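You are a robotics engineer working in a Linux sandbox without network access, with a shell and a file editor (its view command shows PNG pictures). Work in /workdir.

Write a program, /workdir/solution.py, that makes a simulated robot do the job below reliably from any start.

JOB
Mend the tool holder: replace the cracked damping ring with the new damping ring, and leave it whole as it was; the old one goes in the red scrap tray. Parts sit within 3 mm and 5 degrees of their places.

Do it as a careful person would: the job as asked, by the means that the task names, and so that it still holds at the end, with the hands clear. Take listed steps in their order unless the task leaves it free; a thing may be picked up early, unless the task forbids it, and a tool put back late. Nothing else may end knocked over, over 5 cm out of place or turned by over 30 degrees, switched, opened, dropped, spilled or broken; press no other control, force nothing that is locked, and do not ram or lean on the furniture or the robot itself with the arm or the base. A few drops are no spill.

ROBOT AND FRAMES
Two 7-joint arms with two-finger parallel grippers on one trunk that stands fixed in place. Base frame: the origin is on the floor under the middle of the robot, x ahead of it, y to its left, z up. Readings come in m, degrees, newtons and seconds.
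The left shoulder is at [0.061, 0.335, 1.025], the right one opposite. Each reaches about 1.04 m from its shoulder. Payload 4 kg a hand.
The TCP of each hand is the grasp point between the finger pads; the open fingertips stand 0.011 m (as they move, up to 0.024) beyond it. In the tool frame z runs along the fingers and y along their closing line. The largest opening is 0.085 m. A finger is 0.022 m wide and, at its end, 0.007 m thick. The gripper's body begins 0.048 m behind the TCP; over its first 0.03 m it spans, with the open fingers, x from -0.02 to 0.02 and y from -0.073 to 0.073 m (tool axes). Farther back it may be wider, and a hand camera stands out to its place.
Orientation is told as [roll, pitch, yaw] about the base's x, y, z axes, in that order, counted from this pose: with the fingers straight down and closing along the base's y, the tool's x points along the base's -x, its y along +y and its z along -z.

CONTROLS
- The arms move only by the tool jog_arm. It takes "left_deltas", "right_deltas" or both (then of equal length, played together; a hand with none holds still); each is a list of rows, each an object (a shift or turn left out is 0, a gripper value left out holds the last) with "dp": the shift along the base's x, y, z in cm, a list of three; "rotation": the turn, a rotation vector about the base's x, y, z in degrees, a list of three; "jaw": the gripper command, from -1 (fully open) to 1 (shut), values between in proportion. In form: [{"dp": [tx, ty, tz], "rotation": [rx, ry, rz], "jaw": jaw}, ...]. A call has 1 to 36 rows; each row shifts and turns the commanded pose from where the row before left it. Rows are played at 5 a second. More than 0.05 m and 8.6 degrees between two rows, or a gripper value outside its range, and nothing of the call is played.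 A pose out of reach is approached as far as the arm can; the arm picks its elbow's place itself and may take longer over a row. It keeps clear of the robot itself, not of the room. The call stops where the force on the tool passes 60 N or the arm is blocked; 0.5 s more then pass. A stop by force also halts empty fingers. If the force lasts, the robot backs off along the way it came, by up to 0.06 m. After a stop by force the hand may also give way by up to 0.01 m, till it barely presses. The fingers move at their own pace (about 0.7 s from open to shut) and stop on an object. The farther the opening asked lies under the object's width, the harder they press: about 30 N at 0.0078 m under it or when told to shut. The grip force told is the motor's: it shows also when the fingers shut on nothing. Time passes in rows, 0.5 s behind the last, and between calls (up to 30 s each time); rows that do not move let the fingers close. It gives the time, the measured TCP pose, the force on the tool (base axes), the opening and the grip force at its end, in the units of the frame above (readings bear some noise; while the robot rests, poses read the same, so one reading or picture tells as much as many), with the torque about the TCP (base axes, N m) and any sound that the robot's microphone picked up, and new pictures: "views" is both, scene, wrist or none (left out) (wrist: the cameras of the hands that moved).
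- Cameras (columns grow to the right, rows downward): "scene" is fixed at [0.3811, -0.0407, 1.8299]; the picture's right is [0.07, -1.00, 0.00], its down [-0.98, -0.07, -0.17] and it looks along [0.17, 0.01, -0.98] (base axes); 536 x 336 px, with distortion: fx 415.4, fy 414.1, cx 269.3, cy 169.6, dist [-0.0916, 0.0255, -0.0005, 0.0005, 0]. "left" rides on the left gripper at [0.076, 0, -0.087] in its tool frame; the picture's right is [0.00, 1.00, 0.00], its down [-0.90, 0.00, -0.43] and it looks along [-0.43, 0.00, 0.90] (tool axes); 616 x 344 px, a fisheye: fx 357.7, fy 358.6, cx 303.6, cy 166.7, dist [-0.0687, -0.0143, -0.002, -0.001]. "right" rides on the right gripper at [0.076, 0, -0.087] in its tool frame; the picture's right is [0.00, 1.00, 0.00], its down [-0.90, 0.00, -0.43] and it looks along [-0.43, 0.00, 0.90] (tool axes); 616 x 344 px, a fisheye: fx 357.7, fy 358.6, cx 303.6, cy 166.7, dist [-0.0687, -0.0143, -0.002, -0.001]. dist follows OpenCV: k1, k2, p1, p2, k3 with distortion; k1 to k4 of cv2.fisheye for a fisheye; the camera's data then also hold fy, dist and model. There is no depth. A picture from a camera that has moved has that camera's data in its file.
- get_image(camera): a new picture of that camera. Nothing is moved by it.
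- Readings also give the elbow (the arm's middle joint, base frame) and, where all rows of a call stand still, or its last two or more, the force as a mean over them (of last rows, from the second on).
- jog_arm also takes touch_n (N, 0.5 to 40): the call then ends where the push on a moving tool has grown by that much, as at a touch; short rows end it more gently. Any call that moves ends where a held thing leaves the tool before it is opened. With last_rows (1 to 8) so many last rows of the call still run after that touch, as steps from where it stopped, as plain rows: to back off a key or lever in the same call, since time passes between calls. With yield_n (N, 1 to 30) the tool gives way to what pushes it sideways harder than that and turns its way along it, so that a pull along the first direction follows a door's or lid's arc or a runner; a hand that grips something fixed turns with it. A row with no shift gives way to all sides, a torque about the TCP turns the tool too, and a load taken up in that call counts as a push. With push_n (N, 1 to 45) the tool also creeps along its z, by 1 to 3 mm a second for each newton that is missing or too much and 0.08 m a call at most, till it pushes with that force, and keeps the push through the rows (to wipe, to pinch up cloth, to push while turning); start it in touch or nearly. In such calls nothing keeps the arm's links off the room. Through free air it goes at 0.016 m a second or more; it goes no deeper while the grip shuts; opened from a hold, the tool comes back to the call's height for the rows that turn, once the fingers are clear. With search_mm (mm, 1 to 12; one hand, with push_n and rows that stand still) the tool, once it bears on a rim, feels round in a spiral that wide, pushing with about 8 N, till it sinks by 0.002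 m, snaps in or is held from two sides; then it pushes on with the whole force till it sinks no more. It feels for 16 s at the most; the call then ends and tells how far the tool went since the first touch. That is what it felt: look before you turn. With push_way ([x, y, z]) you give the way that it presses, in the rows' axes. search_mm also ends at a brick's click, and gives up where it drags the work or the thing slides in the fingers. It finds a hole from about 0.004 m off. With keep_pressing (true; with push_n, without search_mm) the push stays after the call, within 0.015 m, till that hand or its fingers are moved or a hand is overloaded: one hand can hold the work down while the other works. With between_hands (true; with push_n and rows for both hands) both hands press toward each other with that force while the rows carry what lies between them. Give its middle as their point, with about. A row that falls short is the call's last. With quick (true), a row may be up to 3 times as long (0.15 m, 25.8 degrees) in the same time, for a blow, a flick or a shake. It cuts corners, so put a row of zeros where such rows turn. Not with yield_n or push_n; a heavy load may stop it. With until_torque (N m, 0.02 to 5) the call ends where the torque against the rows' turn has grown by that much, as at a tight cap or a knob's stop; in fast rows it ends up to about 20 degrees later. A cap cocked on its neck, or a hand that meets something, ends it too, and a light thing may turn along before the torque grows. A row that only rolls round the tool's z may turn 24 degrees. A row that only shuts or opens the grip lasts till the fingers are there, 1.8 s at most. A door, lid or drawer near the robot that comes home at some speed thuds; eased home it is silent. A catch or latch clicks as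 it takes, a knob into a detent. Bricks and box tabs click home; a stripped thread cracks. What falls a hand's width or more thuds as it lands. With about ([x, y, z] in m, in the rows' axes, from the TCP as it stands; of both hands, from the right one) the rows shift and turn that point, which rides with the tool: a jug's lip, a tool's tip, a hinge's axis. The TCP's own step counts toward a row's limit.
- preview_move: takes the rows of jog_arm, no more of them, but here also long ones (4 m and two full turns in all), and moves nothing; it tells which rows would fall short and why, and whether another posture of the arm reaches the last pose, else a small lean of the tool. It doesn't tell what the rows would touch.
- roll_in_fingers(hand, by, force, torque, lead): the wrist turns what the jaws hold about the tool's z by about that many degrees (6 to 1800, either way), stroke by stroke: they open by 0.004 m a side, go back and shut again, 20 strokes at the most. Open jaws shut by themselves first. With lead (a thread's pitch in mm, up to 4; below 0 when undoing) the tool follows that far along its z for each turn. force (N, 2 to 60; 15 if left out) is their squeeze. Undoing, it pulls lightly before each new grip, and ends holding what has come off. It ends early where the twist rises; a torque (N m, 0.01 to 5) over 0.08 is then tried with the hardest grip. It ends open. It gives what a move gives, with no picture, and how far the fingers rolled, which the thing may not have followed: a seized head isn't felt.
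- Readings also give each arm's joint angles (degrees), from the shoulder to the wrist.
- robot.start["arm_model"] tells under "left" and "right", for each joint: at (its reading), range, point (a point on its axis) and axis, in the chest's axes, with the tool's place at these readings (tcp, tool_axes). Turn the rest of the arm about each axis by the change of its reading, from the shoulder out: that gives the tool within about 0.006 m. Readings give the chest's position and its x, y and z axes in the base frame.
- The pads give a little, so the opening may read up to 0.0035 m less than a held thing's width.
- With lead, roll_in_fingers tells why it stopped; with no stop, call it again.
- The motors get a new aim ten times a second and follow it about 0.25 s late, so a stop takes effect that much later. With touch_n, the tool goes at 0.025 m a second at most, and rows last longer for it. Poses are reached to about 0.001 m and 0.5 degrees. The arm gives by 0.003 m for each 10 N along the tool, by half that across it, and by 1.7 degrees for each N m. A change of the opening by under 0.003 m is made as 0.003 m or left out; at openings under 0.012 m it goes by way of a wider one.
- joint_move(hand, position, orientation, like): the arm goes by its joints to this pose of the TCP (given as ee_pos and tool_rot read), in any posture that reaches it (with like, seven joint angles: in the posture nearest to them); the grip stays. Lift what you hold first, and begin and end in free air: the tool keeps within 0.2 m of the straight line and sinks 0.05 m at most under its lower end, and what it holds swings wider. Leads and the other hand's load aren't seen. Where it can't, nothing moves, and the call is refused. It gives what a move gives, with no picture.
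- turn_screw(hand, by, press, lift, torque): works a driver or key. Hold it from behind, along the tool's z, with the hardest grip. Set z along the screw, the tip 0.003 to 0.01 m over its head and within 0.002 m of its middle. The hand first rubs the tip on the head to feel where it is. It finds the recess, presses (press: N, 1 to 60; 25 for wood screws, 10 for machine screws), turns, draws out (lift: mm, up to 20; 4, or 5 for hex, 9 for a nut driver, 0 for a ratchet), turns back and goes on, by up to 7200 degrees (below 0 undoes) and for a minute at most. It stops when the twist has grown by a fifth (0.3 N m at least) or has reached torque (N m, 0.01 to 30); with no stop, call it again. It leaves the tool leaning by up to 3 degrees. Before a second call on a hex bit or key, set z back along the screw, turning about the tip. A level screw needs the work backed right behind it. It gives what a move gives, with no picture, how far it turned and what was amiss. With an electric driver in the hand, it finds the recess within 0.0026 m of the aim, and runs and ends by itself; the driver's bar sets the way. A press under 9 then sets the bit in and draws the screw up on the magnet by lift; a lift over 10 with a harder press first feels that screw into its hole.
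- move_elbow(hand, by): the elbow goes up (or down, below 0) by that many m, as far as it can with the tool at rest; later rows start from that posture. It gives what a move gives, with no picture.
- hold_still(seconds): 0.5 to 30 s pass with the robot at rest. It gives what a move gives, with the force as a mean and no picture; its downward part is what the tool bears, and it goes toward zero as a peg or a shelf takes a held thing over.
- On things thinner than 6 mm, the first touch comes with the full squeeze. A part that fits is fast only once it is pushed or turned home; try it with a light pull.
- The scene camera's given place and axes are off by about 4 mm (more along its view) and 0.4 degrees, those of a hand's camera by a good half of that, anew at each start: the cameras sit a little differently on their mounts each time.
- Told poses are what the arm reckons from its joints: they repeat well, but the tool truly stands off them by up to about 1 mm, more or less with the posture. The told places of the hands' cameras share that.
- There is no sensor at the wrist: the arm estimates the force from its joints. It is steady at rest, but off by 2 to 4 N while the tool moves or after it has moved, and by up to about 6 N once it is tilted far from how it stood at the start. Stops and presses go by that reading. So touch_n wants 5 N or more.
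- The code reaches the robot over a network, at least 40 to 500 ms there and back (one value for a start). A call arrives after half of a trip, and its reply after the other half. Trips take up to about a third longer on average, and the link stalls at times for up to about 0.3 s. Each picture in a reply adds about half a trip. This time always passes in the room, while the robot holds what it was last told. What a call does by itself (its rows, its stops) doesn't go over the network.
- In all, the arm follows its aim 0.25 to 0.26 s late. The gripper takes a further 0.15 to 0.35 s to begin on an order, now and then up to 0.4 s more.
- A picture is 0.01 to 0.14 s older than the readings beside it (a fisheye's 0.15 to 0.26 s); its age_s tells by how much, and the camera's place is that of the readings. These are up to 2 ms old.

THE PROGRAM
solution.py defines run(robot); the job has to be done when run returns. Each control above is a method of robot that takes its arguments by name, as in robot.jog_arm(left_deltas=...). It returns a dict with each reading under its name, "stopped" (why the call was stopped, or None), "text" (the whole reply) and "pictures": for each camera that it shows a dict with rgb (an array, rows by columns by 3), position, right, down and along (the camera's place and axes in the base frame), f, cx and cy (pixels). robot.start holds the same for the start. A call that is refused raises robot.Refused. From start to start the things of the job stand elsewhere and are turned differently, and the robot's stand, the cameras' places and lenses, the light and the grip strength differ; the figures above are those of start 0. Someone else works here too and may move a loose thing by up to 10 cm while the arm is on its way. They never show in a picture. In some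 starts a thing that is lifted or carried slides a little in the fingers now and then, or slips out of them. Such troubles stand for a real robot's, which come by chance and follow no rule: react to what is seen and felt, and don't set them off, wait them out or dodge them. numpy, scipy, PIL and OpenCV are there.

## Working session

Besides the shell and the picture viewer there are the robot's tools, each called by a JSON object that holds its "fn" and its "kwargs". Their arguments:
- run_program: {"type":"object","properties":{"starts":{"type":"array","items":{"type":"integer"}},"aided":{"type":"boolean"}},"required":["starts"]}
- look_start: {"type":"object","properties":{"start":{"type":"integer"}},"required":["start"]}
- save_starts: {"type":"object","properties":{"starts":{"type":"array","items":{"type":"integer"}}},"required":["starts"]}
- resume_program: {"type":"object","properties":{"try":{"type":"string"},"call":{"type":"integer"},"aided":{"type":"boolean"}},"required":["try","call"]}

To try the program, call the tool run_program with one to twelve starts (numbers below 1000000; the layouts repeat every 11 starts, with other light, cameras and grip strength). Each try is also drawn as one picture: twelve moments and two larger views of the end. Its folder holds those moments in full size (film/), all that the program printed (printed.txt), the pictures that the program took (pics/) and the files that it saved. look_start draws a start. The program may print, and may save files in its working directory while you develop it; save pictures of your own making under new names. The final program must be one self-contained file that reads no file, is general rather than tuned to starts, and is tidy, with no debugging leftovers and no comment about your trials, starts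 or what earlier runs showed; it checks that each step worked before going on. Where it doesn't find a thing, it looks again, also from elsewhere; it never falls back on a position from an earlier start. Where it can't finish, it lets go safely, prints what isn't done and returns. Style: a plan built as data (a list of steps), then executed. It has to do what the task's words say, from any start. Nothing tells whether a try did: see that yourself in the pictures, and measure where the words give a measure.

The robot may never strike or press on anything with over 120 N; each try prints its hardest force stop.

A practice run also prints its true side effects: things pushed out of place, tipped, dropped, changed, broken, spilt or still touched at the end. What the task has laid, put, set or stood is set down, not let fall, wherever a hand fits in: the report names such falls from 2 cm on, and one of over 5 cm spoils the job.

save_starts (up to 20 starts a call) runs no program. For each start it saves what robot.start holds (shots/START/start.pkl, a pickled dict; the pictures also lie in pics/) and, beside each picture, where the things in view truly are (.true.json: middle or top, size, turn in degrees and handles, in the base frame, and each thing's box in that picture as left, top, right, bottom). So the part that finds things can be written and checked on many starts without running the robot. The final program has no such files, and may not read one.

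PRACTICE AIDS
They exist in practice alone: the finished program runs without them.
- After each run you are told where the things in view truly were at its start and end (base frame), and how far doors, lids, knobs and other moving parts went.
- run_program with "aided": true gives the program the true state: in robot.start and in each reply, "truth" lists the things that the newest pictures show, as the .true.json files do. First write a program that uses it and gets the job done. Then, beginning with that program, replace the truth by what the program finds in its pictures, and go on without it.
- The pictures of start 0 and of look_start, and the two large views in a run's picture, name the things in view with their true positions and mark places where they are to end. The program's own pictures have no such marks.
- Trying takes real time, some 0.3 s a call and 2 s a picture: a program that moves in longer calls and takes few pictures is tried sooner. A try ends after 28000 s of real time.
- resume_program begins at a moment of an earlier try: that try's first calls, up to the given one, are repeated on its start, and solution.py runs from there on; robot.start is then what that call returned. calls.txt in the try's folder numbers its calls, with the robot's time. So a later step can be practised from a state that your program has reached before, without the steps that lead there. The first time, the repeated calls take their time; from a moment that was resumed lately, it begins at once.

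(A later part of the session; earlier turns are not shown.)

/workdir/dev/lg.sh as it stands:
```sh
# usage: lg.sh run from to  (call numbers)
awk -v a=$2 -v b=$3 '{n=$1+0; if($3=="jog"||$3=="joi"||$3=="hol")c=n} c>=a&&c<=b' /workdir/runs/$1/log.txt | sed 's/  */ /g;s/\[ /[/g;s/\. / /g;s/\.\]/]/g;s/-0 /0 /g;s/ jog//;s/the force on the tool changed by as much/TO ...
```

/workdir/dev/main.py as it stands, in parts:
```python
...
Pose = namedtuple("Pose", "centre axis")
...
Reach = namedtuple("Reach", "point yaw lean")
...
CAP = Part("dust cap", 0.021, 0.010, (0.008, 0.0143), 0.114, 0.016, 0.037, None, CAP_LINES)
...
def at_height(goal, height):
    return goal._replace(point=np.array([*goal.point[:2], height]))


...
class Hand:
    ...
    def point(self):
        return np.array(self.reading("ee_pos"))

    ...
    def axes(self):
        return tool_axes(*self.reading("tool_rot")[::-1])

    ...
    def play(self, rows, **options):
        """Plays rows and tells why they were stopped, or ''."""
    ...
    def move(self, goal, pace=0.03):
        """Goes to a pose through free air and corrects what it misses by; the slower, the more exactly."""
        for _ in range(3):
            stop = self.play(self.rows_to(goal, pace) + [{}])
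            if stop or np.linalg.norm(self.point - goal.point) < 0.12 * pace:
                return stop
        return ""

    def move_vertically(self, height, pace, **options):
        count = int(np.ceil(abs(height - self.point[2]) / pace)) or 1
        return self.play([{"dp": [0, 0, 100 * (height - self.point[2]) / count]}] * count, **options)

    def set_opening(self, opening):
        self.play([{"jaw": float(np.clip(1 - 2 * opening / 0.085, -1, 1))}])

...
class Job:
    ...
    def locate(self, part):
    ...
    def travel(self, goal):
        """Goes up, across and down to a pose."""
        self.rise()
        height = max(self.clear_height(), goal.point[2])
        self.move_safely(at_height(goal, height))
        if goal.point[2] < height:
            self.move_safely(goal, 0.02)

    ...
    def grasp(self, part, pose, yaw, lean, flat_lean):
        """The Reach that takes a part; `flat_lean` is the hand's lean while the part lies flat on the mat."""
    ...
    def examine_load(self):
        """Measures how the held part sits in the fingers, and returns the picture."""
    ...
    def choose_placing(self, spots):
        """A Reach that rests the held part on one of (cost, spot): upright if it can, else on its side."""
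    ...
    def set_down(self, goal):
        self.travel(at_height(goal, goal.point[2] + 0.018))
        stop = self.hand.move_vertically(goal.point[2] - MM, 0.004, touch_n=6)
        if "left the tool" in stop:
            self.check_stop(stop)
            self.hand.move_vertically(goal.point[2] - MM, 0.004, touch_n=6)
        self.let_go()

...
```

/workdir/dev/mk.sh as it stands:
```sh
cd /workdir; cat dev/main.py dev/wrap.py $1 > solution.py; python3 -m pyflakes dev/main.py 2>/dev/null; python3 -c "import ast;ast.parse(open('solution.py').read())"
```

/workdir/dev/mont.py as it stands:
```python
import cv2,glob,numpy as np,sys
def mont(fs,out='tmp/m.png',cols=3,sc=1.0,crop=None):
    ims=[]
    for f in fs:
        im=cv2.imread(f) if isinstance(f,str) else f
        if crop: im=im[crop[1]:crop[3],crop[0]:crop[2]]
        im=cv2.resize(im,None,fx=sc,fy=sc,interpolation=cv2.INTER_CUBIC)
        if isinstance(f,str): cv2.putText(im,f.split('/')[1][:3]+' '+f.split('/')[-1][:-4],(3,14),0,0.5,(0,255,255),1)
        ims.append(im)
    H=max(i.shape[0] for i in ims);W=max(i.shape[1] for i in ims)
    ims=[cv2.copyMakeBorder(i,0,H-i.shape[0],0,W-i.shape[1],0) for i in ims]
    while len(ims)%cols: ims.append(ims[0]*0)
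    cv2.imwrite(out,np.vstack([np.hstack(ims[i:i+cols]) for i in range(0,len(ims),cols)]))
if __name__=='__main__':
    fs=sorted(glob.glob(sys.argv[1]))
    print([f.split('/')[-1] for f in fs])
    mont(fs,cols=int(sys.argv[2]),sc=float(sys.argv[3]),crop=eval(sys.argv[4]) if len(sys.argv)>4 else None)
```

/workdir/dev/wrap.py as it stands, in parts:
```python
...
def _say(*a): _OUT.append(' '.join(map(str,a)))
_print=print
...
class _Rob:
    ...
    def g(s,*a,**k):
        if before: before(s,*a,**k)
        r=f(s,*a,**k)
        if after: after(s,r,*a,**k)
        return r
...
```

{"fn": "run_program", "kwargs": {"starts": [2,9,10,4], "aided": true}}

```text
start 2: the program ran to its end; ended at 388 s after 188 calls; force stops 0; side effects: none; picture: runs/022_start2/film.png
truly, at the start (base frame, m): new damping ring middle [0.545, -0.438, 0.857], turned -149.0 degrees; locking sleeve middle [0.431, -0.445, 0.936], turned -135.0 degrees; dust cap middle [0.431, -0.445, 0.964], turned -135.0 degrees; cracked damping ring middle [0.431, -0.445, 0.912], turned -135.0 degrees; scrap tray top [0.484, -0.307, 0.854], turned -135.0 degrees; face gear middle [0.279, -0.647, 0.857], turned -135.0 degrees; press ram middle [0.509, -0.82, 1.042], slid to 0.0 (shut 0.0, open 0.032); red scrap tray middle [0.484, -0.307, 0.861], turned -135.0 degrees; ball bearing started in its seat middle [0.336, -0.76, 0.872], slid to 0.0 (shut 0.0, open 0.006); motor end shield middle [0.336, -0.76, 0.86], turned -135.0 degrees; press lever middle [0.522, -0.903, 1.176], turned to -0.0 degrees (shut 0.0, open 140.0)
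truly, at the end (base frame, m): new damping ring middle [0.432, -0.445, 0.912], turned -149.0 degrees; locking sleeve middle [0.431, -0.445, 0.936], turned -140.0 degrees; dust cap middle [0.431, -0.445, 0.964], turned -131.0 degrees; cracked damping ring middle [0.482, -0.31, 0.861], turned -140.0 degrees; scrap tray top [0.484, -0.307, 0.854], turned -135.0 degrees; red scrap tray middle [0.484, -0.307, 0.861], turned -135.0 degrees; face gear middle [0.279, -0.647, 0.857], turned -135.0 degrees
truly, parts that move: press ram slides from 0 (shut) to 32 (open) mm: 0 at the start, 0 to 0 on the way, 0 at the end; ball bearing started in its seat slides from 0 (shut) to 6 (open) mm: 0 at the start, 0 to 0 on the way, 0 at the end; press lever turns from 0 (shut) to 140 (open) degrees: -0 at the start, -0 to -0 on the way, -0 at the end; fuse test key slides from 0 (shut) to 2 (open) mm: -0 at the start, -0 to -0 on the way, -0 at the end; armature tester switch turns from -9 (shut) to 9 (open) degrees: -9 at the start, -9 to -9 on the way, -9 at the end
80s   the dust cap slipped out; trying again
109s   the locking sleeve slipped out; trying again
271s   the locking sleeve slipped out; trying again
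385s The holder is mended and the cracked ring is in the scrap tray.

start 9: the program ran to its end; ended at 435 s after 223 calls; force stops 0; side effects: none; picture: runs/022_start9/film.png
truly, at the start (base frame, m): new damping ring middle [0.611, -0.006, 0.857], turned -88.0 degrees; locking sleeve middle [0.62, 0.09, 0.936], turned -90.0 degrees; dust cap middle [0.62, 0.09, 0.964], turned -90.0 degrees; cracked damping ring middle [0.62, 0.09, 0.912], turned -90.0 degrees; scrap tray top [0.56, 0.225, 0.854], turned -90.0 degrees; red scrap tray middle [0.56, 0.225, 0.861], turned -90.0 degrees; face gear middle [0.655, -0.16, 0.857], turned -90.0 degrees; scorched armature middle [0.57, -0.35, 0.871], turned -90.0 degrees; grease brush middle [0.495, -0.37, 0.858], turned -90.0 degrees; new armature middle [0.645, -0.35, 0.871], turned -90.0 degrees; ball bearing started in its seat middle [0.775, -0.2, 0.872], slid to 0.0 (shut 0.0, open 0.006); motor end shield middle [0.775, -0.2, 0.86], turned -90.0 degrees
truly, at the end (base frame, m): new damping ring middle [0.62, 0.09, 0.912], turned -41.0 degrees; locking sleeve middle [0.62, 0.09, 0.936], turned -88.0 degrees; dust cap middle [0.688, 0.201, 0.86], turned 31.0 degrees; cracked damping ring middle [0.558, 0.227, 0.861], turned -86.0 degrees; scrap tray top [0.56, 0.225, 0.854], turned -90.0 degrees; red scrap tray middle [0.56, 0.225, 0.861], turned -90.0 degrees; hammer gear case middle [0.87, 0.506, 0.894], turned -67.0 degrees; face gear middle [0.655, -0.16, 0.857], turned -90.0 degrees; press ram middle [0.94, -0.12, 1.042], slid to 0.0 (shut 0.0, open 0.032); crank gear in the case middle [0.814, 0.606, 0.917], turned to -0.0 degrees (shut 0.0, open 360.0); ball bearing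 started in its seat middle [0.775, -0.2, 0.872], slid to 0.0 (shut 0.0, open 0.006); motor end shield middle [0.775, -0.2, 0.86], turned -90.0 degrees; grease brush middle [0.495, -0.37, 0.858], turned -90.0 degrees
truly, parts that move: ball bearing started in its seat slides from 0 (shut) to 6 (open) mm: 0 at the start, 0 to 0 on the way, 0 at the end; press ram slides from 0 (shut) to 32 (open) mm: 0 at the start, 0 to 0 on the way, 0 at the end; crank gear in the case turns from 0 (shut) to 360 (open) degrees: -0 at the start, -0 to -0 on the way, -0 at the end
76s   the dust cap slipped out; trying again
105s   the locking sleeve slipped out; trying again
292s   the hand met something; trying again
297s   the hand met something; trying again
302s   the hand met something; trying again
304s   the dust cap slipped out; trying again
329s   the dust cap slipped out; trying again
353s   the fingers missed the dust cap; trying again
425s   a pose is out of reach; trying again
429s   a pose is out of reach; trying again
434s   a pose is out of reach; trying again
434s Stopped: the dust cap isn't in its place after 10 tries. Not done: fit the dust cap; press the dust cap home; see that the cracked ring is still in the tray.
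435s   a pose is out of reach

start 10: the program ran to its end; ended at 370 s after 195 calls; force stops 0; side effects: none; picture: runs/022_start10/film.png
truly, at the start (base frame, m): new damping ring middle [0.485, -0.112, 0.857], turned -103.0 degrees; locking sleeve middle [0.62, 0.04, 0.936], turned -90.0 degrees; dust cap middle [0.62, 0.04, 0.964], turned -90.0 degrees; cracked damping ring middle [0.62, 0.04, 0.912], turned -90.0 degrees; scrap tray top [0.56, 0.175, 0.854], turned -90.0 degrees; red scrap tray middle [0.56, 0.175, 0.861], turned -90.0 degrees
truly, at the end (base frame, m): new damping ring middle [0.62, 0.04, 0.912], turned -104.0 degrees; locking sleeve middle [0.62, 0.04, 0.936], turned -88.0 degrees; dust cap middle [0.62, 0.04, 0.964], turned -150.0 degrees; cracked damping ring middle [0.556, 0.172, 0.861], turned -85.0 degrees; scrap tray top [0.56, 0.175, 0.854], turned -90.0 degrees; red scrap tray middle [0.56, 0.175, 0.861], turned -90.0 degrees; grease brush middle [0.495, -0.42, 0.858], turned -90.0 degrees
truly, parts that move: ball bearing started in its seat slides from 0 (shut) to 6 (open) mm: 0 at the start, 0 to 0 on the way, 0 at the end; press ram slides from 0 (shut) to 32 (open) mm: 0 at the start, 0 to 0 on the way, 0 at the end; crank gear in the case turns from 0 (shut) to 360 (open) degrees: -0 at the start, -0 to -0 on the way, -0 at the end; fuse test key slides from 0 (shut) to 2 (open) mm: -0 at the start, -0 to -0 on the way, -0 at the end
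78s   the dust cap slipped out; trying again
103s   the locking sleeve slipped out; trying again
369s The holder is mended and the cracked ring is in the scrap tray.

start 4: the program ran to its end; ended at 350 s after 180 calls; force stops 0; side effects: none; picture: runs/022_start4/film.png
truly, at the start (base frame, m): new damping ring middle [0.492, -0.173, 0.857], turned -20.0 degrees; locking sleeve middle [0.57, -0.06, 0.936], turned -90.0 degrees; dust cap middle [0.57, -0.06, 0.964], turned -90.0 degrees; cracked damping ring middle [0.57, -0.06, 0.912], turned -90.0 degrees; scrap tray top [0.51, 0.075, 0.854], turned -90.0 degrees; red scrap tray middle [0.51, 0.075, 0.861], turned -90.0 degrees; face gear middle [0.605, -0.31, 0.857], turned -90.0 degrees
truly, at the end (base frame, m): new damping ring middle [0.57, -0.06, 0.912], turned -26.0 degrees; locking sleeve middle [0.57, -0.061, 0.936], turned -92.0 degrees; dust cap middle [0.57, -0.06, 0.964], turned -89.0 degrees; cracked damping ring middle [0.507, 0.072, 0.861], turned -93.0 degrees; scrap tray top [0.51, 0.075, 0.854], turned -90.0 degrees; red scrap tray middle [0.51, 0.075, 0.861], turned -90.0 degrees; face gear middle [0.605, -0.31, 0.857], turned -90.0 degrees
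truly, parts that move: ball bearing started in its seat slides from 0 (shut) to 6 (open) mm: 0 at the start, 0 to 0 on the way, 0 at the end; fuse test key slides from 0 (shut) to 2 (open) mm: -0 at the start, -0 to -0 on the way, -0 at the end; armature tester switch turns from -9 (shut) to 9 (open) degrees: -9 at the start, -9 to -9 on the way, -9 at the end; press ram slides from 0 (shut) to 32 (open) mm: 0 at the start, 0 to 0 on the way, 0 at the end
87s   the dust cap slipped out; trying again
116s   the locking sleeve slipped out; trying again
348s The holder is mended and the cracked ring is in the scrap tray.
```

```bash
cd /workdir && sh dev/lg.sh 022_start9 150 223 | grep -v '^ *[0-9]* [0-9.]* .*gf 0.[0-9] *$'
```

```text
150 292.0 [633.3 116.3 996.4] [-3 0 156] F [2 3 1] w 38.0 gf 4.2 
 T dust cap [0.639, 0.116, 0.969] yaw -141.0 tilt 3
!! the hand met something; trying again
151 293.0 [632.4 115.5 1006.5] [-3 0 156] F [1 0 -2] w 38.0 gf 3.4 
 T dust cap [0.64, 0.115, 0.978] yaw -140.0 tilt 11
152 294.0 [626.2 102.2 1021.3] [-2 1 157] F [9 12 18] w 39.3 gf 9.5 
 T dust cap [0.637, 0.108, 0.984] yaw -147.0 tilt 38
153 295.5 [631.7 116.6 1001.6] [-3 0 156] F [2 1 2] w 38.0 gf 4.6 the arm was blocked (hand on something o 
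 T dust cap [0.64, 0.115, 0.974] yaw -136.0 tilt 8
154 296.9 [631.3 117 999.9] [-3 0 156] F [3 1 1] w 38.0 gf 2.9 
 T dust cap [0.639, 0.116, 0.972] yaw -136.0 tilt 7
!! the hand met something; trying again
155 297.6 [630.8 115.9 1005.6] [-3 0 156] F [1 2 -3] w 38.0 gf 3.5 
 T dust cap [0.639, 0.115, 0.977] yaw -135.0 tilt 11
156 298.6 [626 99.6 1023.2] [-2 2 156] F [8 10 20] w 39.3 gf 9.0 
 T dust cap [0.637, 0.106, 0.985] yaw -148.0 tilt 41
157 300.1 [631.4 117.7 999.2] [-3 -1 157] F [1 2 0] w 37.6 gf 2.8 the arm was blocked (hand on something o 
 T dust cap [0.64, 0.116, 0.972] yaw -130.0 tilt 3
158 301.5 [630.6 118.2 997.8] [-3 -1 157] F [2 3 1] w 37.6 gf 2.1 
 T dust cap [0.64, 0.116, 0.97] yaw -129.0 tilt 3
!! the hand met something; trying again
 T dust cap [0.642, 0.116, 0.967] yaw -128.0 tilt 2
 T dust cap [0.581, 0.208, 0.875] yaw -158.0 tilt 129
!! the dust cap slipped out; trying again
164 308.4 [630.8 118.1 1022.1] [0 0 156] F [0 -1 -1] w 74.8 gf 0.2 V 
 REC dust cap [0.04, 1.32, 1.65, 1.47, 1.66, 1.65] [582.2 208.2 879.6] tilt 13 dir -66 ERR [1.2 0.2 4.6] ttilt 129
== take dust cap
168 319.6 [581.1 210.3 945.5] [0 0 113] F [0 0 0] w 60.1 gf 0.1 V 
 REC dust cap [1.42] [582.6 204.2 885.9] tilt 16 dir -58 ERR [1.6 -3.8 10.9] ttilt 129
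170 323.4 [582.2 206.5 901 ] [0 0 113] F [1 1 2] w 60.1 gf 0.1 {t9} 
171 324.6 [582.2 206.4 901.1] [0 0 113] F [1 0 1] w 38.0 gf 12.2 
172 325.9 [582.4 206.6 901.5] [0 0 113] F [1 1 1] w 39.7 gf 7.0 the held thing left the tool; the comman 
173 327.3 [582.6 206.6 913.3] [0 0 113] F [1 0 -1] w 39.3 gf 2.5 the held thing left the tool; the comman 
 T dust cap [0.582, 0.206, 0.875] yaw -153.0 tilt 121
 T dust cap [0.58, 0.208, 0.875] yaw -160.0 tilt 129
!! the dust cap slipped out; trying again
178 335.0 [582.4 203.4 1002.3] [0 0 156] F [1 0 0] w 75.2 gf 0.0 V 
 REC dust cap [1.3, 1.7, 1.43, 1.74, 1.7, 1.86] [579.5 209.1 877.5] tilt 125 dir 141 ERR [-0.5 1.1 2.5] ttilt 129
== take dust cap
182 346.6 [573.7 213.8 941.8] [0 15 141] F [1 0 1] w 60.5 gf 0.0 V 
 REC dust cap [1.82] [579.2 208.7 876.7] tilt 128 dir 144 ERR [-0.8 0.7 1.7] ttilt 129
184 350.8 [573.5 212.5 890.7] [0 15 141] F [2 0 0] w 60.5 gf 0.0 {t9} 
185 352.0 [573.6 213 891.4] [0 15 141] F [2 0 1] w 37.6 gf 14.6 
186 353.1 [573.5 213.1 891.3] [0 15 141] F [2 0 -0] w 47.3 gf 0.0 the held thing left the tool; the comman 
!! the fingers missed the dust cap; trying again
 T dust cap [0.602, 0.194, 0.877] yaw -100.0 tilt 61
190 359.4 [579.1 207.8 1002.4] [0 0 156] F [1 0 0] w 75.6 gf 0.0 V 
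 REC dust cap [0.68, 0.92, 0.81, 0.3, 0.66, 0.66] None
 CHANGES [[580.2 204.1]
 [616.2 -11.3]]
195 376.9 [580.4 203 1002.7] [0 0 -71] F [0 2 0] w 75.6 gf 0.0 V 
 REC dust cap [-0.11, 1.51, 1.75, 1.77, 0.81, 2.71] [600.2 196.1 880.7] tilt 60 dir 141 ERR [-1.8 2.1 3.7] ttilt 61
== take dust cap
199 392.7 [597.3 198.2 947.6] [0 30 141] F [2 0 1] w 60.5 gf 0.1 V 
 REC dust cap [1.95] [600.4 194.8 878.7] tilt 60 dir 141 ERR [-1.6 0.8 1.7] ttilt 61
201 397.0 [597.3 197.1 895.3] [0 30 141] F [2 -1 1] w 60.5 gf 0.1 {t9} 
202 398.4 [597.2 197.3 895.5] [0 30 141] F [2 -1 1] w 36.7 gf 29.9 
203 399.6 [597.3 197.3 895.6] [0 30 141] F [1 0 2] w 39.9 gf 3.3 the held thing left the tool; the comman 
204 400.9 [597.6 197.3 907.2] [0 30 141] F [1 1 -2] w 38.9 gf 6.7 
 T dust cap [0.603, 0.194, 0.888] yaw -100.0 tilt 58
205 403.1 [597.6 197.6 1020.6] [0 30 141] F [1 0 -1] w 38.9 gf 6.5 
 T dust cap [0.603, 0.194, 1.001] yaw -100.0 tilt 58
206 404.1 [597.6 197.5 1020.1] [0 30 141] F [0 0 -2] w 38.9 gf 6.3 V 
 HELD dust cap [1.84, 1.83] [-5.1 0 18.8] lean -28 [601.5 194.3 1001.3] tilt 58 dir 142 ERR [-1.5 0.3 1.3] ttilt 57
207 410.8 [689.7 213.5 1019.1] [0 -28 -104] F [1 1 1] w 38.9 gf 6.2 
 T dust cap [0.687, 0.202, 1.003] yaw 31.0 tilt 1
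208 411.8 [690 213.4 1019.7] [0 -28 -104] F [1 1 1] w 38.9 gf 6.6 V 
 HELD dust cap [1.28, 0.79] [-2.9 0 18.5] lean -28 [687.3 202.6 1004.6] tilt 2 dir -42 ERR [0.3 1.6 0.6] ttilt 1
209 413.6 [690.5 212.1 1004.8] [0 -28 -104] F [1 1 1] w 38.9 gf 5.7 
 T dust cap [0.687, 0.2, 0.989] yaw 31.0 tilt 2
210 415.6 [691.3 213.8 893.7] [0 -28 -104] F [0 1 -0] w 38.9 gf 6.5 
 T dust cap [0.688, 0.202, 0.878] yaw 31.0 tilt 2
211 417.2 [691.4 213.3 876.2] [0 -28 -104] F [0 1 3] w 38.9 gf 5.8 {t6} 
 T dust cap [0.688, 0.201, 0.86] yaw 31.0 tilt 1
215 424.2 [690.6 211.3 1000.5] [1 -24 -119] F [1 2 1] w 75.2 gf 0.0 SHORT
216 425.1 [690.6 211.4 1000.5] [1 -24 -119] F [1 2 1] w 75.2 gf 0.0 SHORT
!! a pose is out of reach; trying again
217 427.0 [690.3 210 998.9] [1 -23 -122] F [1 1 1] w 75.2 gf 0.1 SHORT
219 429.1 [690.1 209.9 1001.6] [1 -23 -122] F [1 1 -0] w 75.2 gf 0.1 SHORT
!! a pose is out of reach; trying again
220 431.0 [689.5 209.3 1000 ] [2 -22 -124] F [1 1 1] w 75.2 gf 0.0 SHORT
222 433.6 [690.3 208.9 1001.7] [2 -22 -124] F [0 1 0] w 75.2 gf 0.0 SHORT
!! a pose is out of reach; trying again
!! Stopped: the dust cap isn't in its place after 10 tries Not done: fit the dust cap; press the dust cap home; see that the cracked ring is still in 
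223 434.6 [690.3 208.9 1001.7] [2 -22 -124] F [1 1 0] w 75.2 gf 0.0 SHORT
!! a pose is out of reach
```

```bash
cd /workdir && for r in 022_start2 022_start10 022_start4; do echo "## $r"; grep -A12 FAULT runs/$r/log.txt | grep -E 'FAULT| T |REC' | sed 's/  */ /g' | cut -c1-140; done
```

```text
## 022_start2
!! FAULT dust cap 1 6
 T dust cap [0.491, -0.512, 0.86] yaw -147.0 tilt 0
 REC dust cap [-0.89, 2.24, 1.51, 1.46, 0.29, 1.44, 2.24] [ 492.2 -513.4 860.6] tilt 0 dir 0 ERR [ 1.2 -1.4 0.6] ttilt 0
 REC locking sleeve [1.63, 1.58] [ 431.6 -446.2 935. ] tilt 0 dir 0 ERR [ 0.6 -1.2 -1. ] ttilt 0
!! FAULT locking sleeve 0 4
 T locking sleeve [0.431, -0.446, 0.936] yaw -136.0 tilt 0
 REC locking sleeve [-0.93, 0.87, -0.06, -0.09, 0.64, 0.11, 0.84] [ 431.6 -446.2 935.1] tilt 0 dir 0 ERR [ 0.6 -0.2 -0.9] ttilt 0
!! FAULT locking sleeve 0 4
 T locking sleeve [0.431, -0.447, 0.985] yaw -137.0 tilt 0
 T locking sleeve [0.431, -0.447, 0.996] yaw -137.0 tilt 0
 T locking sleeve [0.386, -0.562, 0.996] yaw -137.0 tilt 0
## 022_start10
!! FAULT dust cap 0 4
 T dust cap [0.62, 0.041, 0.977] yaw -91.0 tilt 0
 T dust cap [0.62, 0.041, 0.985] yaw -91.0 tilt 0
!! FAULT dust cap 2 6
 T dust cap [0.655, 0.112, 0.86] yaw -91.0 tilt 0
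 REC dust cap [-0.54, 1.81, 2.58, 0.57, 2.58, 1.41, 2.58] [653.5 113.3 860.2] tilt 0 dir 0 ERR [-1.5 1.3 0.2] ttilt 0
 REC locking sleeve [1.59, 1.51] [619. 40.4 934.6] tilt 0 dir 0 ERR [-1. 0.4 -1.4] ttilt 0
!! FAULT locking sleeve 0 4
 T locking sleeve [0.62, 0.04, 0.936] yaw -89.0 tilt 0
 REC locking sleeve [-0.56, -0.13, -0.31, 0.6, -0.31, 0.5] None
## 022_start4
!! FAULT dust cap 3 7
 T dust cap [0.626, -0.175, 0.86] yaw -90.0 tilt 0
 REC dust cap [2.52, 2.5] [ 626.1 -175.4 860.4] tilt 0 dir 0 ERR [ 0.1 -0.4 0.4] ttilt 0
!! FAULT locking sleeve 1 4
!! FAULT locking sleeve 1 4
 REC locking sleeve [-0.39, 1.46, 1.09, 0.67, 0.88, -0.53, 1.4] [569.3 -60.7 934. ] tilt 0 dir 0 ERR [-0.7 -0.7 -2. ] ttilt 0
```

```bash
cd /workdir && sh dev/lg.sh 022_start9 141 150; sh dev/lg.sh 022_start10 43 60| grep -v '^ *[0-9]* [0-9.]* .*gf 0.[0-9] *$'; python3 dev/show.py 022_start9 144,164,168,178,190,195 2 1.2
```

```text
141 275.7 [668.4 172.4 926.5] [0 0 -144] F [1 0 -0] w 60.1 gf 0.0 
142 278.3 [668.5 172.4 876 ] [0 0 -144] F [2 0 2] w 60.1 gf 0.2 {t9} 
143 279.4 [668 172.3 877.1] [0 0 -144] F [1 1 1] w 38.0 gf 11.5 
144 280.8 [668.1 172.2 877.1] [0 0 -144] F [1 1 1] w 39.9 gf 2.5 the held thing left the tool; the comman 
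145 282.5 [668.5 171.9 889 ] [0 0 -144] F [1 0 -1] w 36.7 gf 0.4 the held thing left the tool; the comman 
146 283.9 [668.4 172 888.9] [0 0 -144] F [1 1 -2] w 37.6 gf 2.5 
147 286.1 [668.4 172.1 1004.5] [0 0 -144] F [1 0 -2] w 37.6 gf 2.6 
 T dust cap [0.669, 0.173, 0.975] yaw -96.0 tilt 0
148 288.4 [625.5 101 1024 ] [-2 2 156] F [7 14 21] w 39.3 gf 9.8 
 T dust cap [0.634, 0.108, 0.986] yaw -153.0 tilt 38
149 290.6 [633 116.8 998 ] [-3 0 156] F [2 2 1] w 38.0 gf 4.0 the arm was blocked (hand on something o 
 T dust cap [0.639, 0.116, 0.971] yaw -141.0 tilt 2
150 292.0 [633.3 116.3 996.4] [-3 0 156] F [2 3 1] w 38.0 gf 4.2 
 T dust cap [0.639, 0.116, 0.969] yaw -141.0 tilt 3
!! the hand met something; trying again
 44 94.9 [619.2 40.4 951.5] [0 0 152] F [0 -2 -0] w 70.3 gf 0.0 {t9} 
 45 96.8 [619.3 40.1 952.9] [0 0 152] F [-1 -1 -0] w 51.6 gf 26.7 
 46 98.2 [619.2 40.1 952.9] [0 0 152] F [-1 -1 -0] w 51.6 gf 26.3 
 47 99.5 [619.3 40.2 964.5] [0 0 152] F [-2 -1 -3] w 51.6 gf 26.6 
 T locking sleeve [0.62, 0.04, 0.947] yaw -90.0 tilt 0
!! FAULT locking sleeve 0 4
 49 102.1 [618.7 39.9 1014.1] [0 0 152] F [0 -2 -0] w 43.9 gf 0.1 the held thing left the tool 
 T locking sleeve [0.62, 0.04, 0.936] yaw -89.0 tilt 0
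!! the locking sleeve slipped out; trying again
 54 107.7 [618.3 40.5 1036.6] [0 0 152] F [-1 -1 -2] w 74.9 gf 0.1 V 
 REC locking sleeve [-0.56, -0.13, -0.31, 0.6, -0.31, 0.5] None
 CHANGES [[621.3 3.8]]
 59 123.8 [621.2 4.7 1037.5] [0 10 94] F [-2 0 -1] w 74.9 gf 0.1 V 
 REC locking sleeve [-1.16, 1.44, -0.02, 0.47, -0.42, 0.06, 1.42] [619 40.4 936.2] tilt 0 dir 0 ERR [-1 0.4 0.2] ttilt 0
== take locking sleeve
```

View /workdir/tmp/m.png

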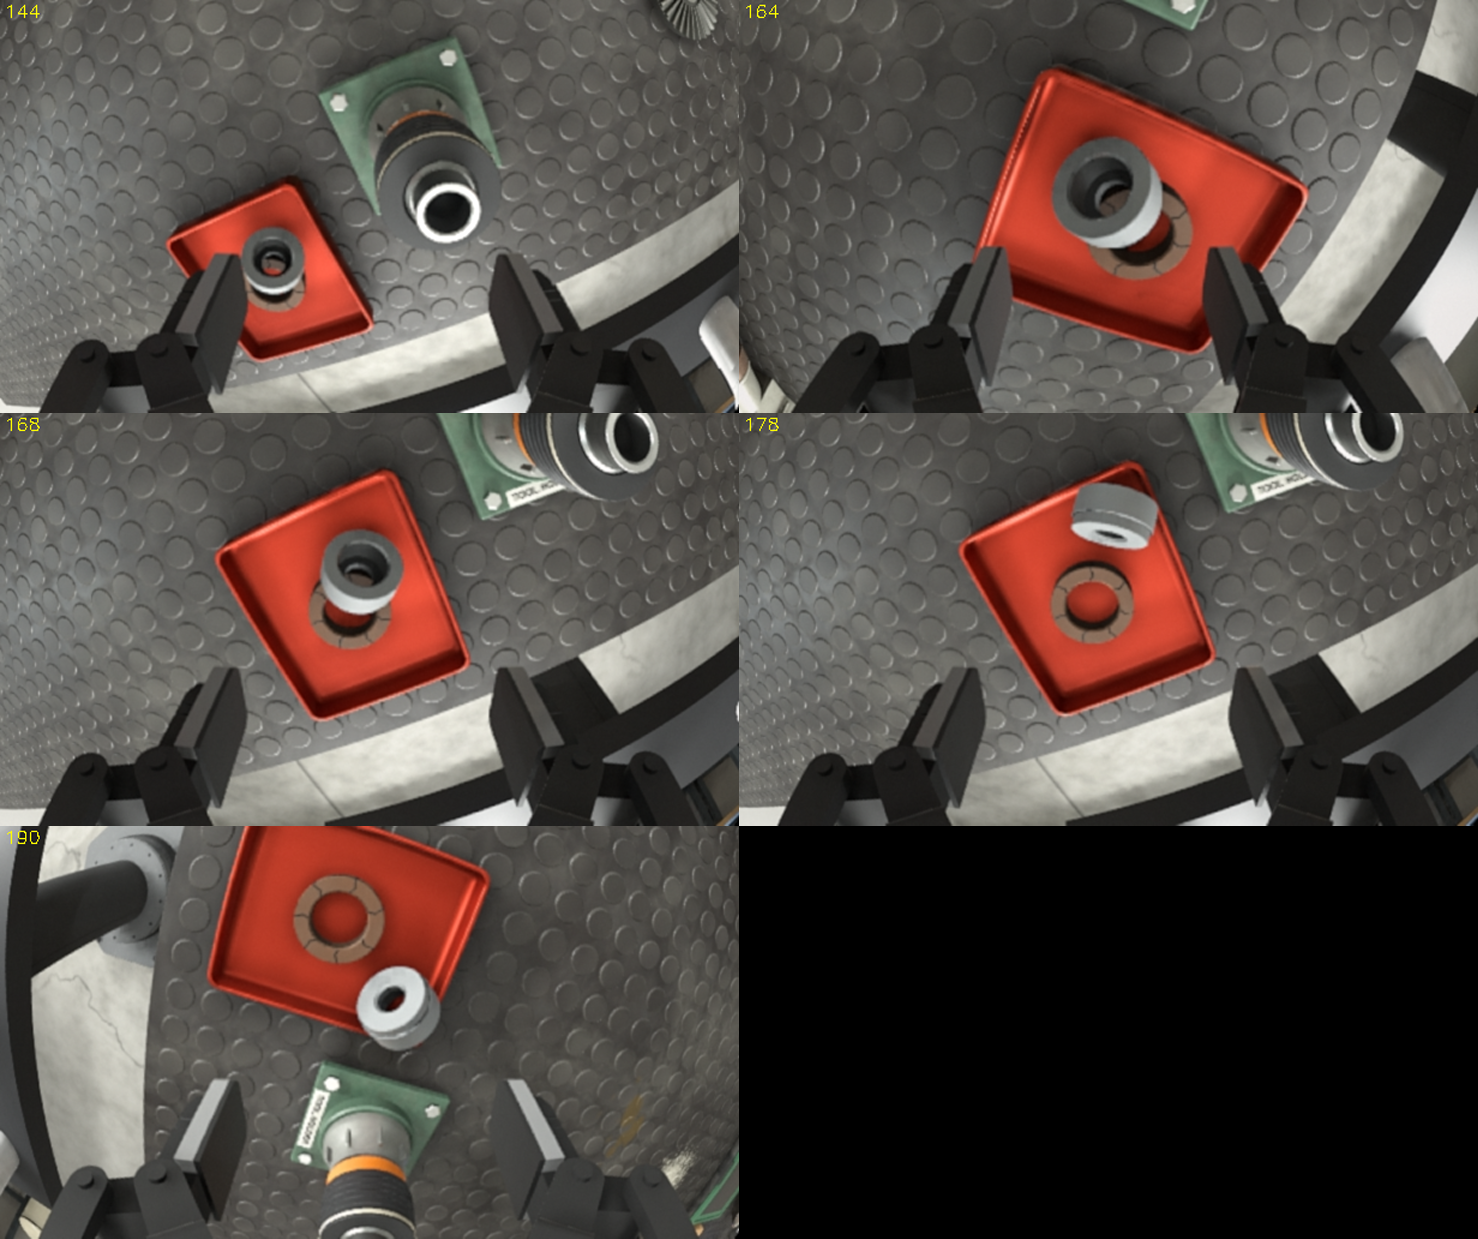

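```bash
cd /workdir && grep -n "0\.03[0-9]\|jaw" dev/aided3.py | head -20; for r in runs/02[012]*; do echo -n "$r: "; awk '/== fit dust cap/{f=1} f&&/w (3[0-9]|4[0-2])\./{match($0,/w [0-9.]* gf [0-9.]*/); printf "%s | ", substr($0,RSTART+2,RLENGTH-2); n++} n>=9{exit}' $r/log.txt; echo; done | sed 's/ gf /:/g'
```

```text
35:    def move(s,p,yaw=None,lean=None,step=0.03,jaw=None,rest=0,tag='',**kw):
40:        if jaw is not None: rows[0]['jaw']=jw(jaw)
49:    def grip(s,w,tag='grip',**kw): return s.jog([{'jaw':jw(w)}],tag,**kw)
72:P={'dust cap':(0.016,0.037,0.010,0.964),'locking sleeve':(0.0175,0.044,0.0175,0.9355),'cracked damping ring':(0.015,0.042,0.0065,0.9115),'new damping ring':(0.0165,0.042,0.0065,0.9115)}
91:        if np.linalg.norm(rel[:2])>0.012 or rel[2]<-0.034 or a.r[a.side+'_gripper_force']<0.4:
99:            a.move([*a.aim[:2],1.0],jaw=0.07)
126:        a.move([*c,1.006],jaw=0.07); a.grip(0.02); a.move([*c,1.0])
130:        a.move([*c,1.02]); a.aim=a.pos; a.move([*c,1.01],jaw=0.07,rest=2)
runs/020_start1: 39.7:7.0 | 39.7:6.8 | 39.7:7.1 | 39.7:7.7 | 41.2:10.9 | 41.5:13.8 | 41.5:14.1 | 41.5:14.3 | 41.5:14.0 | 
runs/021_start0: 39.6:6.4 | 39.6:6.8 | 39.6:6.3 | 39.6:7.0 | 42.0:14.7 | 42.0:14.4 | 42.0:14.3 | 42.0:14.2 | 41.6:28.5 | 
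runs/021_start10: 
runs/021_start2: 
runs/021_start3: 39.1:7.0 | 39.1:7.0 | 39.1:6.9 | 39.1:7.2 | 41.1:19.6 | 41.1:19.6 | 41.1:19.1 | 41.1:19.5 | 41.1:37.5 | 
runs/021_start4: 40.0:6.2 | 40.0:6.4 | 40.0:6.0 | 40.0:5.1 | 41.6:9.1 | 42.0:10.6 | 42.0:10.0 | 42.0:9.7 | 42.0:24.3 | 
runs/021_start5: 39.3:8.5 | 39.3:8.2 | 40.8:0.6 | 39.3:8.0 | 42.0:17.9 | 42.0:18.0 | 42.0:17.9 | 42.0:18.5 | 42.0:17.9 | 
runs/021_start6: 38.7:6.2 | 38.7:6.1 | 38.7:6.3 | 38.7:6.9 | 40.4:9.3 | 40.8:14.4 | 40.8:14.1 | 40.8:13.9 | 40.8:14.0 | 
runs/021_start7: 40.0:5.6 | 40.0:4.9 | 40.0:5.3 | 40.0:4.7 | 41.3:7.2 | 41.5:10.3 | 41.5:10.1 | 41.5:10.0 | 41.5:19.5 | 
runs/021_start8: 40.0:7.2 | 40.0:7.2 | 39.7:6.2 | 39.7:6.5 | 41.9:13.4 | 41.9:13.1 | 41.9:12.6 | 41.9:13.5 | 41.9:26.4 | 
runs/021_start9: 
runs/022_start10: 39.6:7.9 | 39.6:8.3 | 39.6:7.2 | 39.6:7.7 | 39.6:7.8 | 41.5:14.0 | 42.0:15.5 | 42.0:15.0 | 42.0:15.0 | 
runs/022_start2: 37.1:1.4 | 38.7:9.6 | 38.7:9.6 | 38.7:9.3 | 41.6:25.6 | 41.6:25.8 | 41.6:26.1 | 41.6:25.6 | 41.6:41.9 | 
runs/022_start4: 40.0:6.5 | 40.0:6.8 | 40.0:6.1 | 40.0:6.1 | 41.6:9.3 | 42.0:10.7 | 42.0:11.1 | 42.0:10.8 | 42.0:24.3 | 
runs/022_start9: 38.0:11.5 | 39.9:2.5 | 36.7:0.4 | 37.6:2.5 | 37.6:2.6 | 39.3:9.8 | 38.0:4.0 | 38.0:4.2 | 38.0:3.4 | 
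```

```bash
cd /workdir && cat > dev/x1.py <<'E'
def _exp(j):
    h=j.hand
    for grip in (0.037,0.034,0.030,0.0,0.034):
        pose=j.locate(CAP); _say('#### grip',grip)
        h.set_opening(0.06); g=j.grasp(CAP,pose,j.work_yaw,0,0); j.travel(at_height(g,g.point[2]+0.03)); h.move(g,0.005)
        h.set_opening(grip); h.play([{}]*4); h.play([{}]*4)
        j.held,j.in_hand=CAP,Pose(h.axes.T@(pose.centre-h.point),h.axes.T@pose.axis); del j.poses[CAP]
        h.move_vertically(h.point[2]+0.012,0.004); h.move_vertically(1.015,0.015); j.examine_load()
        h.move(Reach(np.array([*j.spindle,1.015]),j.work_yaw,0)); j.examine_load()
        h.move(at_height(g,1.015)); j.examine_load(); j.set_down(j.choose_placing([(0,pose.centre[:2])]))
    r=j.robot.preview_move(**{h.side+'_deltas':[{'dp':[0,0,5]},{'dp':[40,0,0]},{'dp':[-40,0,0],'rotation':[0,0,30]}]}); _print(r)
    r=j.robot.preview_move(**{h.side+'_deltas':[{'dp':[0,0,5]}]}); _print(r)
Job.exp=_exp
PLAN=PLAN[:3]+[('x','exp')]
E
sh dev/mk.sh dev/x1.py
```

```text
(no output)
```

{"fn": "run_program", "kwargs": {"starts": [9,4], "aided": true}}

```text
start 9: the program ran to its end; ended at 275 s after 156 calls; force stops 0; side effects: none; picture: runs/023_start9/film.png
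truly, at the start (base frame, m): new damping ring middle [0.611, -0.006, 0.857], turned -88.0 degrees; locking sleeve middle [0.62, 0.09, 0.936], turned -90.0 degrees; dust cap middle [0.62, 0.09, 0.964], turned -90.0 degrees; cracked damping ring middle [0.62, 0.09, 0.912], turned -90.0 degrees; scrap tray top [0.56, 0.225, 0.854], turned -90.0 degrees; red scrap tray middle [0.56, 0.225, 0.861], turned -90.0 degrees; face gear middle [0.655, -0.16, 0.857], turned -90.0 degrees; scorched armature middle [0.57, -0.35, 0.871], turned -90.0 degrees; grease brush middle [0.495, -0.37, 0.858], turned -90.0 degrees; new armature middle [0.645, -0.35, 0.871], turned -90.0 degrees; ball bearing started in its seat middle [0.775, -0.2, 0.872], slid to 0.0 (shut 0.0, open 0.006); motor end shield middle [0.775, -0.2, 0.86], turned -90.0 degrees
truly, at the end (base frame, m): new damping ring middle [0.611, -0.006, 0.857], turned -88.0 degrees; locking sleeve middle [0.62, 0.09, 0.936], turned -90.0 degrees; dust cap middle [0.692, 0.205, 0.86], turned -95.0 degrees; cracked damping ring middle [0.62, 0.09, 0.912], turned -90.0 degrees; scrap tray top [0.56, 0.225, 0.854], turned -90.0 degrees; red scrap tray middle [0.56, 0.225, 0.861], turned -90.0 degrees; face gear middle [0.655, -0.16, 0.857], turned -90.0 degrees; hammer gear case middle [0.87, 0.506, 0.894], turned -67.0 degrees; grease brush middle [0.495, -0.37, 0.858], turned -90.0 degrees
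truly, parts that move: ball bearing started in its seat slides from 0 (shut) to 6 (open) mm: 0 at the start, 0 to 0 on the way, 0 at the end; press ram slides from 0 (shut) to 32 (open) mm: 0 at the start, 0 to 0 on the way, 0 at the end; crank gear in the case turns from 0 (shut) to 360 (open) degrees: -0 at the start, -0 to -0 on the way, -0 at the end
: 'every row is in reach', 'every row is in reach': '', 'truth': [{'name': 'new damping ring', 'centre': [0.611, -0.006, 0.857], 'size': [0.048, 0.048, 0.013], 'yaw': -88.0, 'tilt': 0, 'foot_top_z': [0.85, 0.863]}, {'name': 'locking sleeve', 'centre': [0.62, 0.09, 0.936], 'size': [0.052, 0.052, 0.035], 'yaw': -90.0, 'tilt': 0, 'foot_top_z': [0.918, 0.953]}, {'name': 'dust cap', 'centre': [0.692, 0.205, 0.86], 'size': [0.042, 0.042, 0.02], 'yaw': -95.0, 'tilt': 0, 'foot_top_z': [0.85, 0.87]}, {'name': 'cracked damping ring', 'centre': [0.62, 0.09, 0.912], 'size': [0.048, 0.048, 0.013], 'yaw': -90.0, 'tilt': 0, 'foot_top_z': [0.905, 0.918]}, {'name': 'scrap tray', 'top': [0.56, 0.225, 0.854], 'size': [0.104, 0.124], 'yaw': -90.0}, {'name': 'red scrap tray', 'centre': [0.56, 0.225, 0.861], 'size': [0.11, 0.13, 0.022], 'yaw': -90.0, 'tilt': 0, 'foot_top_z': [0.85, 0.872]}, {'name': 'face gear', 'centre': [0.655, -0.16, 0.857], 'size': [0.086, 0.086, 0.014], 'yaw': -90.0, 'tilt': 0, 'foot_top_z': [0.85, 0.864]}, {'name': 'hammer gear case', 'centre': [0.87, 0.506, 0.894], 'size': [0.353, 0.101, 0.087], 'yaw': -67.0, 'tilt': 0, 'foot_top_z': [0.85, 0.937]}, {'name': 'shift lever', 'centre': [1.01, 0.41, 0.857], 'size': [0.033, 0.02, 0.014], 'yaw': -90.0, 'tilt': 0, 'foot_top_z': [0.85, 0.864]}, {'name': 'concrete chip', 'centre': [0.987, 0.451, 0.851], 'size': [0.009, 0.01, 0.003], 'yaw': -90.0, 'tilt': 0, 'foot_top_z': [0.85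, 0.853]}, {'name': 'concrete chip', 'centre': [0.992, 0.458, 0.851], 'size': [0.005, 0.006, 0.003], 'yaw': -90.0, 'tilt': 0, 'foot_top_z': [0.85, 0.853]}, {'name': 'concrete chip', 'centre': [0.997, 0.459, 0.852], 'size': [0.009, 0.008, 0.004], 'yaw': -90.0, 'tilt': 0, 'foot_top_z': [0.85, 0.853]}, {'name': 'crank gear in the case', 'centre': [0.814, 0.606, 0.917], 'moves': 'turns', 'axis': [0.0, 0.0, 1.0], 'pivot': [0.813, 0.607, 0.934], 'now': -0.0, 'shut_open': [0.0, 360.0]}, {'name': 'ball bearing started in its seat', 'centre': [0.775, -0.2, 0.872], 'moves': 'slides', 'axis': [0.0, 0.0, -1.0], 'now': 0.0, 'shut_open': [0.0, 0.006]}, {'name': 'motor end shield', 'centre': [0.775, -0.2, 0.86], 'size': [0.066, 0.067, 0.02], 'yaw': -90.0, 'tilt': 0, 'foot_top_z': [0.85, 0.87]}, {'name': 'grease brush', 'centre': [0.495, -0.37, 0.858], 'size': [0.22, 0.051, 0.017], 'yaw': -90.0, 'tilt': 0, 'foot_top_z': [0.85, 0.867], 'handles': [[0.495, -0.306, 0.858]]}], 'pictures': {}}
273s The holder is mended and the cracked ring is in the scrap tray.

start 4: the program ran to its end; ended at 302 s after 152 calls; force stops 0; side effects: none; picture: runs/023_start4/film.png
truly, at the start (base frame, m): new damping ring middle [0.492, -0.173, 0.857], turned -20.0 degrees; locking sleeve middle [0.57, -0.06, 0.936], turned -90.0 degrees; dust cap middle [0.57, -0.06, 0.964], turned -90.0 degrees; cracked damping ring middle [0.57, -0.06, 0.912], turned -90.0 degrees; scrap tray top [0.51, 0.075, 0.854], turned -90.0 degrees; red scrap tray middle [0.51, 0.075, 0.861], turned -90.0 degrees; face gear middle [0.605, -0.31, 0.857], turned -90.0 degrees
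truly, at the end (base frame, m): new damping ring middle [0.492, -0.173, 0.857], turned -20.0 degrees; locking sleeve middle [0.57, -0.06, 0.936], turned -90.0 degrees; dust cap middle [0.631, -0.173, 0.86], turned -89.0 degrees; cracked damping ring middle [0.57, -0.06, 0.912], turned -90.0 degrees; scrap tray top [0.51, 0.075, 0.854], turned -90.0 degrees; face gear middle [0.605, -0.31, 0.857], turned -90.0 degrees; ball bearing started in its seat middle [0.725, -0.35, 0.872], slid to 0.0 (shut 0.0, open 0.006); motor end shield middle [0.725, -0.35, 0.86], turned -90.0 degrees; red scrap tray middle [0.51, 0.075, 0.861], turned -90.0 degrees; scorched armature middle [0.52, -0.5, 0.871], turned -90.0 degrees; new armature middle [0.595, -0.5, 0.871], turned -90.0 degrees; grease brush middle [0.445, -0.52, 0.858], turned -90.0 degrees; fuse test key middle [0.721, -0.556, 0.88], slid to -0.0 (shut 0.0, open 0.002)
truly, parts that move: ball bearing started in its seat slides from 0 (shut) to 6 (open) mm: 0 at the start, 0 to 0 on the way, 0 at the end; fuse test key slides from 0 (shut) to 2 (open) mm: -0 at the start, -0 to -0 on the way, -0 at the end; armature tester switch turns from -9 (shut) to 9 (open) degrees: -9 at the start, -9 to -9 on the way, -9 at the end; press ram slides from 0 (shut) to 32 (open) mm: 0 at the start, 0 to 0 on the way, 0 at the end
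}], 'pictures': {}}
{'stopped': None, 'text': 'every row is in reach', 'every row is in reach': '', 'truth': [{'name': 'new damping ring', 'centre': [0.492, -0.173, 0.857], 'size': [0.048, 0.048, 0.013], 'yaw': -20.0, 'tilt': 0, 'foot_top_z': [0.85, 0.863]}, {'name': 'locking sleeve', 'centre': [0.57, -0.06, 0.936], 'size': [0.052, 0.052, 0.035], 'yaw': -90.0, 'tilt': 0, 'foot_top_z': [0.918, 0.953]}, {'name': 'dust cap', 'centre': [0.631, -0.173, 0.86], 'size': [0.042, 0.042, 0.02], 'yaw': -89.0, 'tilt': 0, 'foot_top_z': [0.85, 0.87]}, {'name': 'cracked damping ring', 'centre': [0.57, -0.06, 0.912], 'size': [0.048, 0.048, 0.013], 'yaw': -90.0, 'tilt': 0, 'foot_top_z': [0.905, 0.918]}, {'name': 'scrap tray', 'top': [0.51, 0.075, 0.854], 'size': [0.104, 0.124], 'yaw': -90.0}, {'name': 'face gear', 'centre': [0.605, -0.31, 0.857], 'size': [0.086, 0.086, 0.014], 'yaw': -90.0, 'tilt': 0, 'foot_top_z': [0.85, 0.864]}, {'name': 'ball bearing started in its seat', 'centre': [0.725, -0.35, 0.872], 'moves': 'slides', 'axis': [0.0, 0.0, -1.0], 'now': 0.0, 'shut_open': [0.0, 0.006]}, {'name': 'motor end shield', 'centre': [0.725, -0.35, 0.86], 'size': [0.066, 0.067, 0.02], 'yaw': -90.0, 'tilt': 0, 'foot_top_z': [0.85, 0.87]}, {'name': 'press ram', 'centre': [0.89, -0.27, 1.042], 'moves': 'slides', 'axis': [0.0, 0.0, -1.0], 'now': 0.0, 'shut_open': [0.0, 0.032]}, {'name': 'red scrap tray', 'centre': [0.51, 0.075, 0.861], 'size': [0.11, 0.13, 0.022], 'yaw': -90.0, 'tilt': 0, 'foot_top_z': [0.85, 0.872]}, {'name': 'new armature', 'centre': [0.595, -0.5, 0.871], 'size': [0.16, 0.042, 0.042], 'yaw': -90.0, 'tilt': 0, 'foot_top_z': [0.85, 0.892]}, {'name': 'scorched armature', 'centre': [0.52, -0.5, 0.871], 'size': [0.16, 0.042, 0.042], 'yaw': -90.0, 'tilt': 0, 'foot_top_z': [0.85, 0.892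]}, {'name': 'fuse test key', 'centre': [0.721, -0.556, 0.88], 'handles': [[0.721, -0.556, 0.881]], 'moves': 'slides', 'axis': [0.0, 0.0, -1.0], 'now': -0.0, 'shut_open': [0.0, 0.002]}, {'name': 'grease brush', 'centre': [0.445, -0.52, 0.858], 'size': [0.22, 0.051, 0.017], 'yaw': -90.0, 'tilt': 0, 'foot_top_z': [0.85, 0.867], 'handles': [[0.445, -0.456, 0.858]]}, {'name': 'armature tester switch', 'centre': [0.829, -0.544, 0.885], 'handles': [[0.827, -0.544, 0.893], [0.825, -0.544, 0.877]], 'moves': 'turns', 'axis': [0.0, -1.0, 0.0], 'pivot': [0.833, -0.544, 0.884], 'now': -9.0, 'shut_open': [-9.0, 9.0]}], 'pictures': {}}
299s The holder is mended and the cracked ring is in the scrap tray.
```

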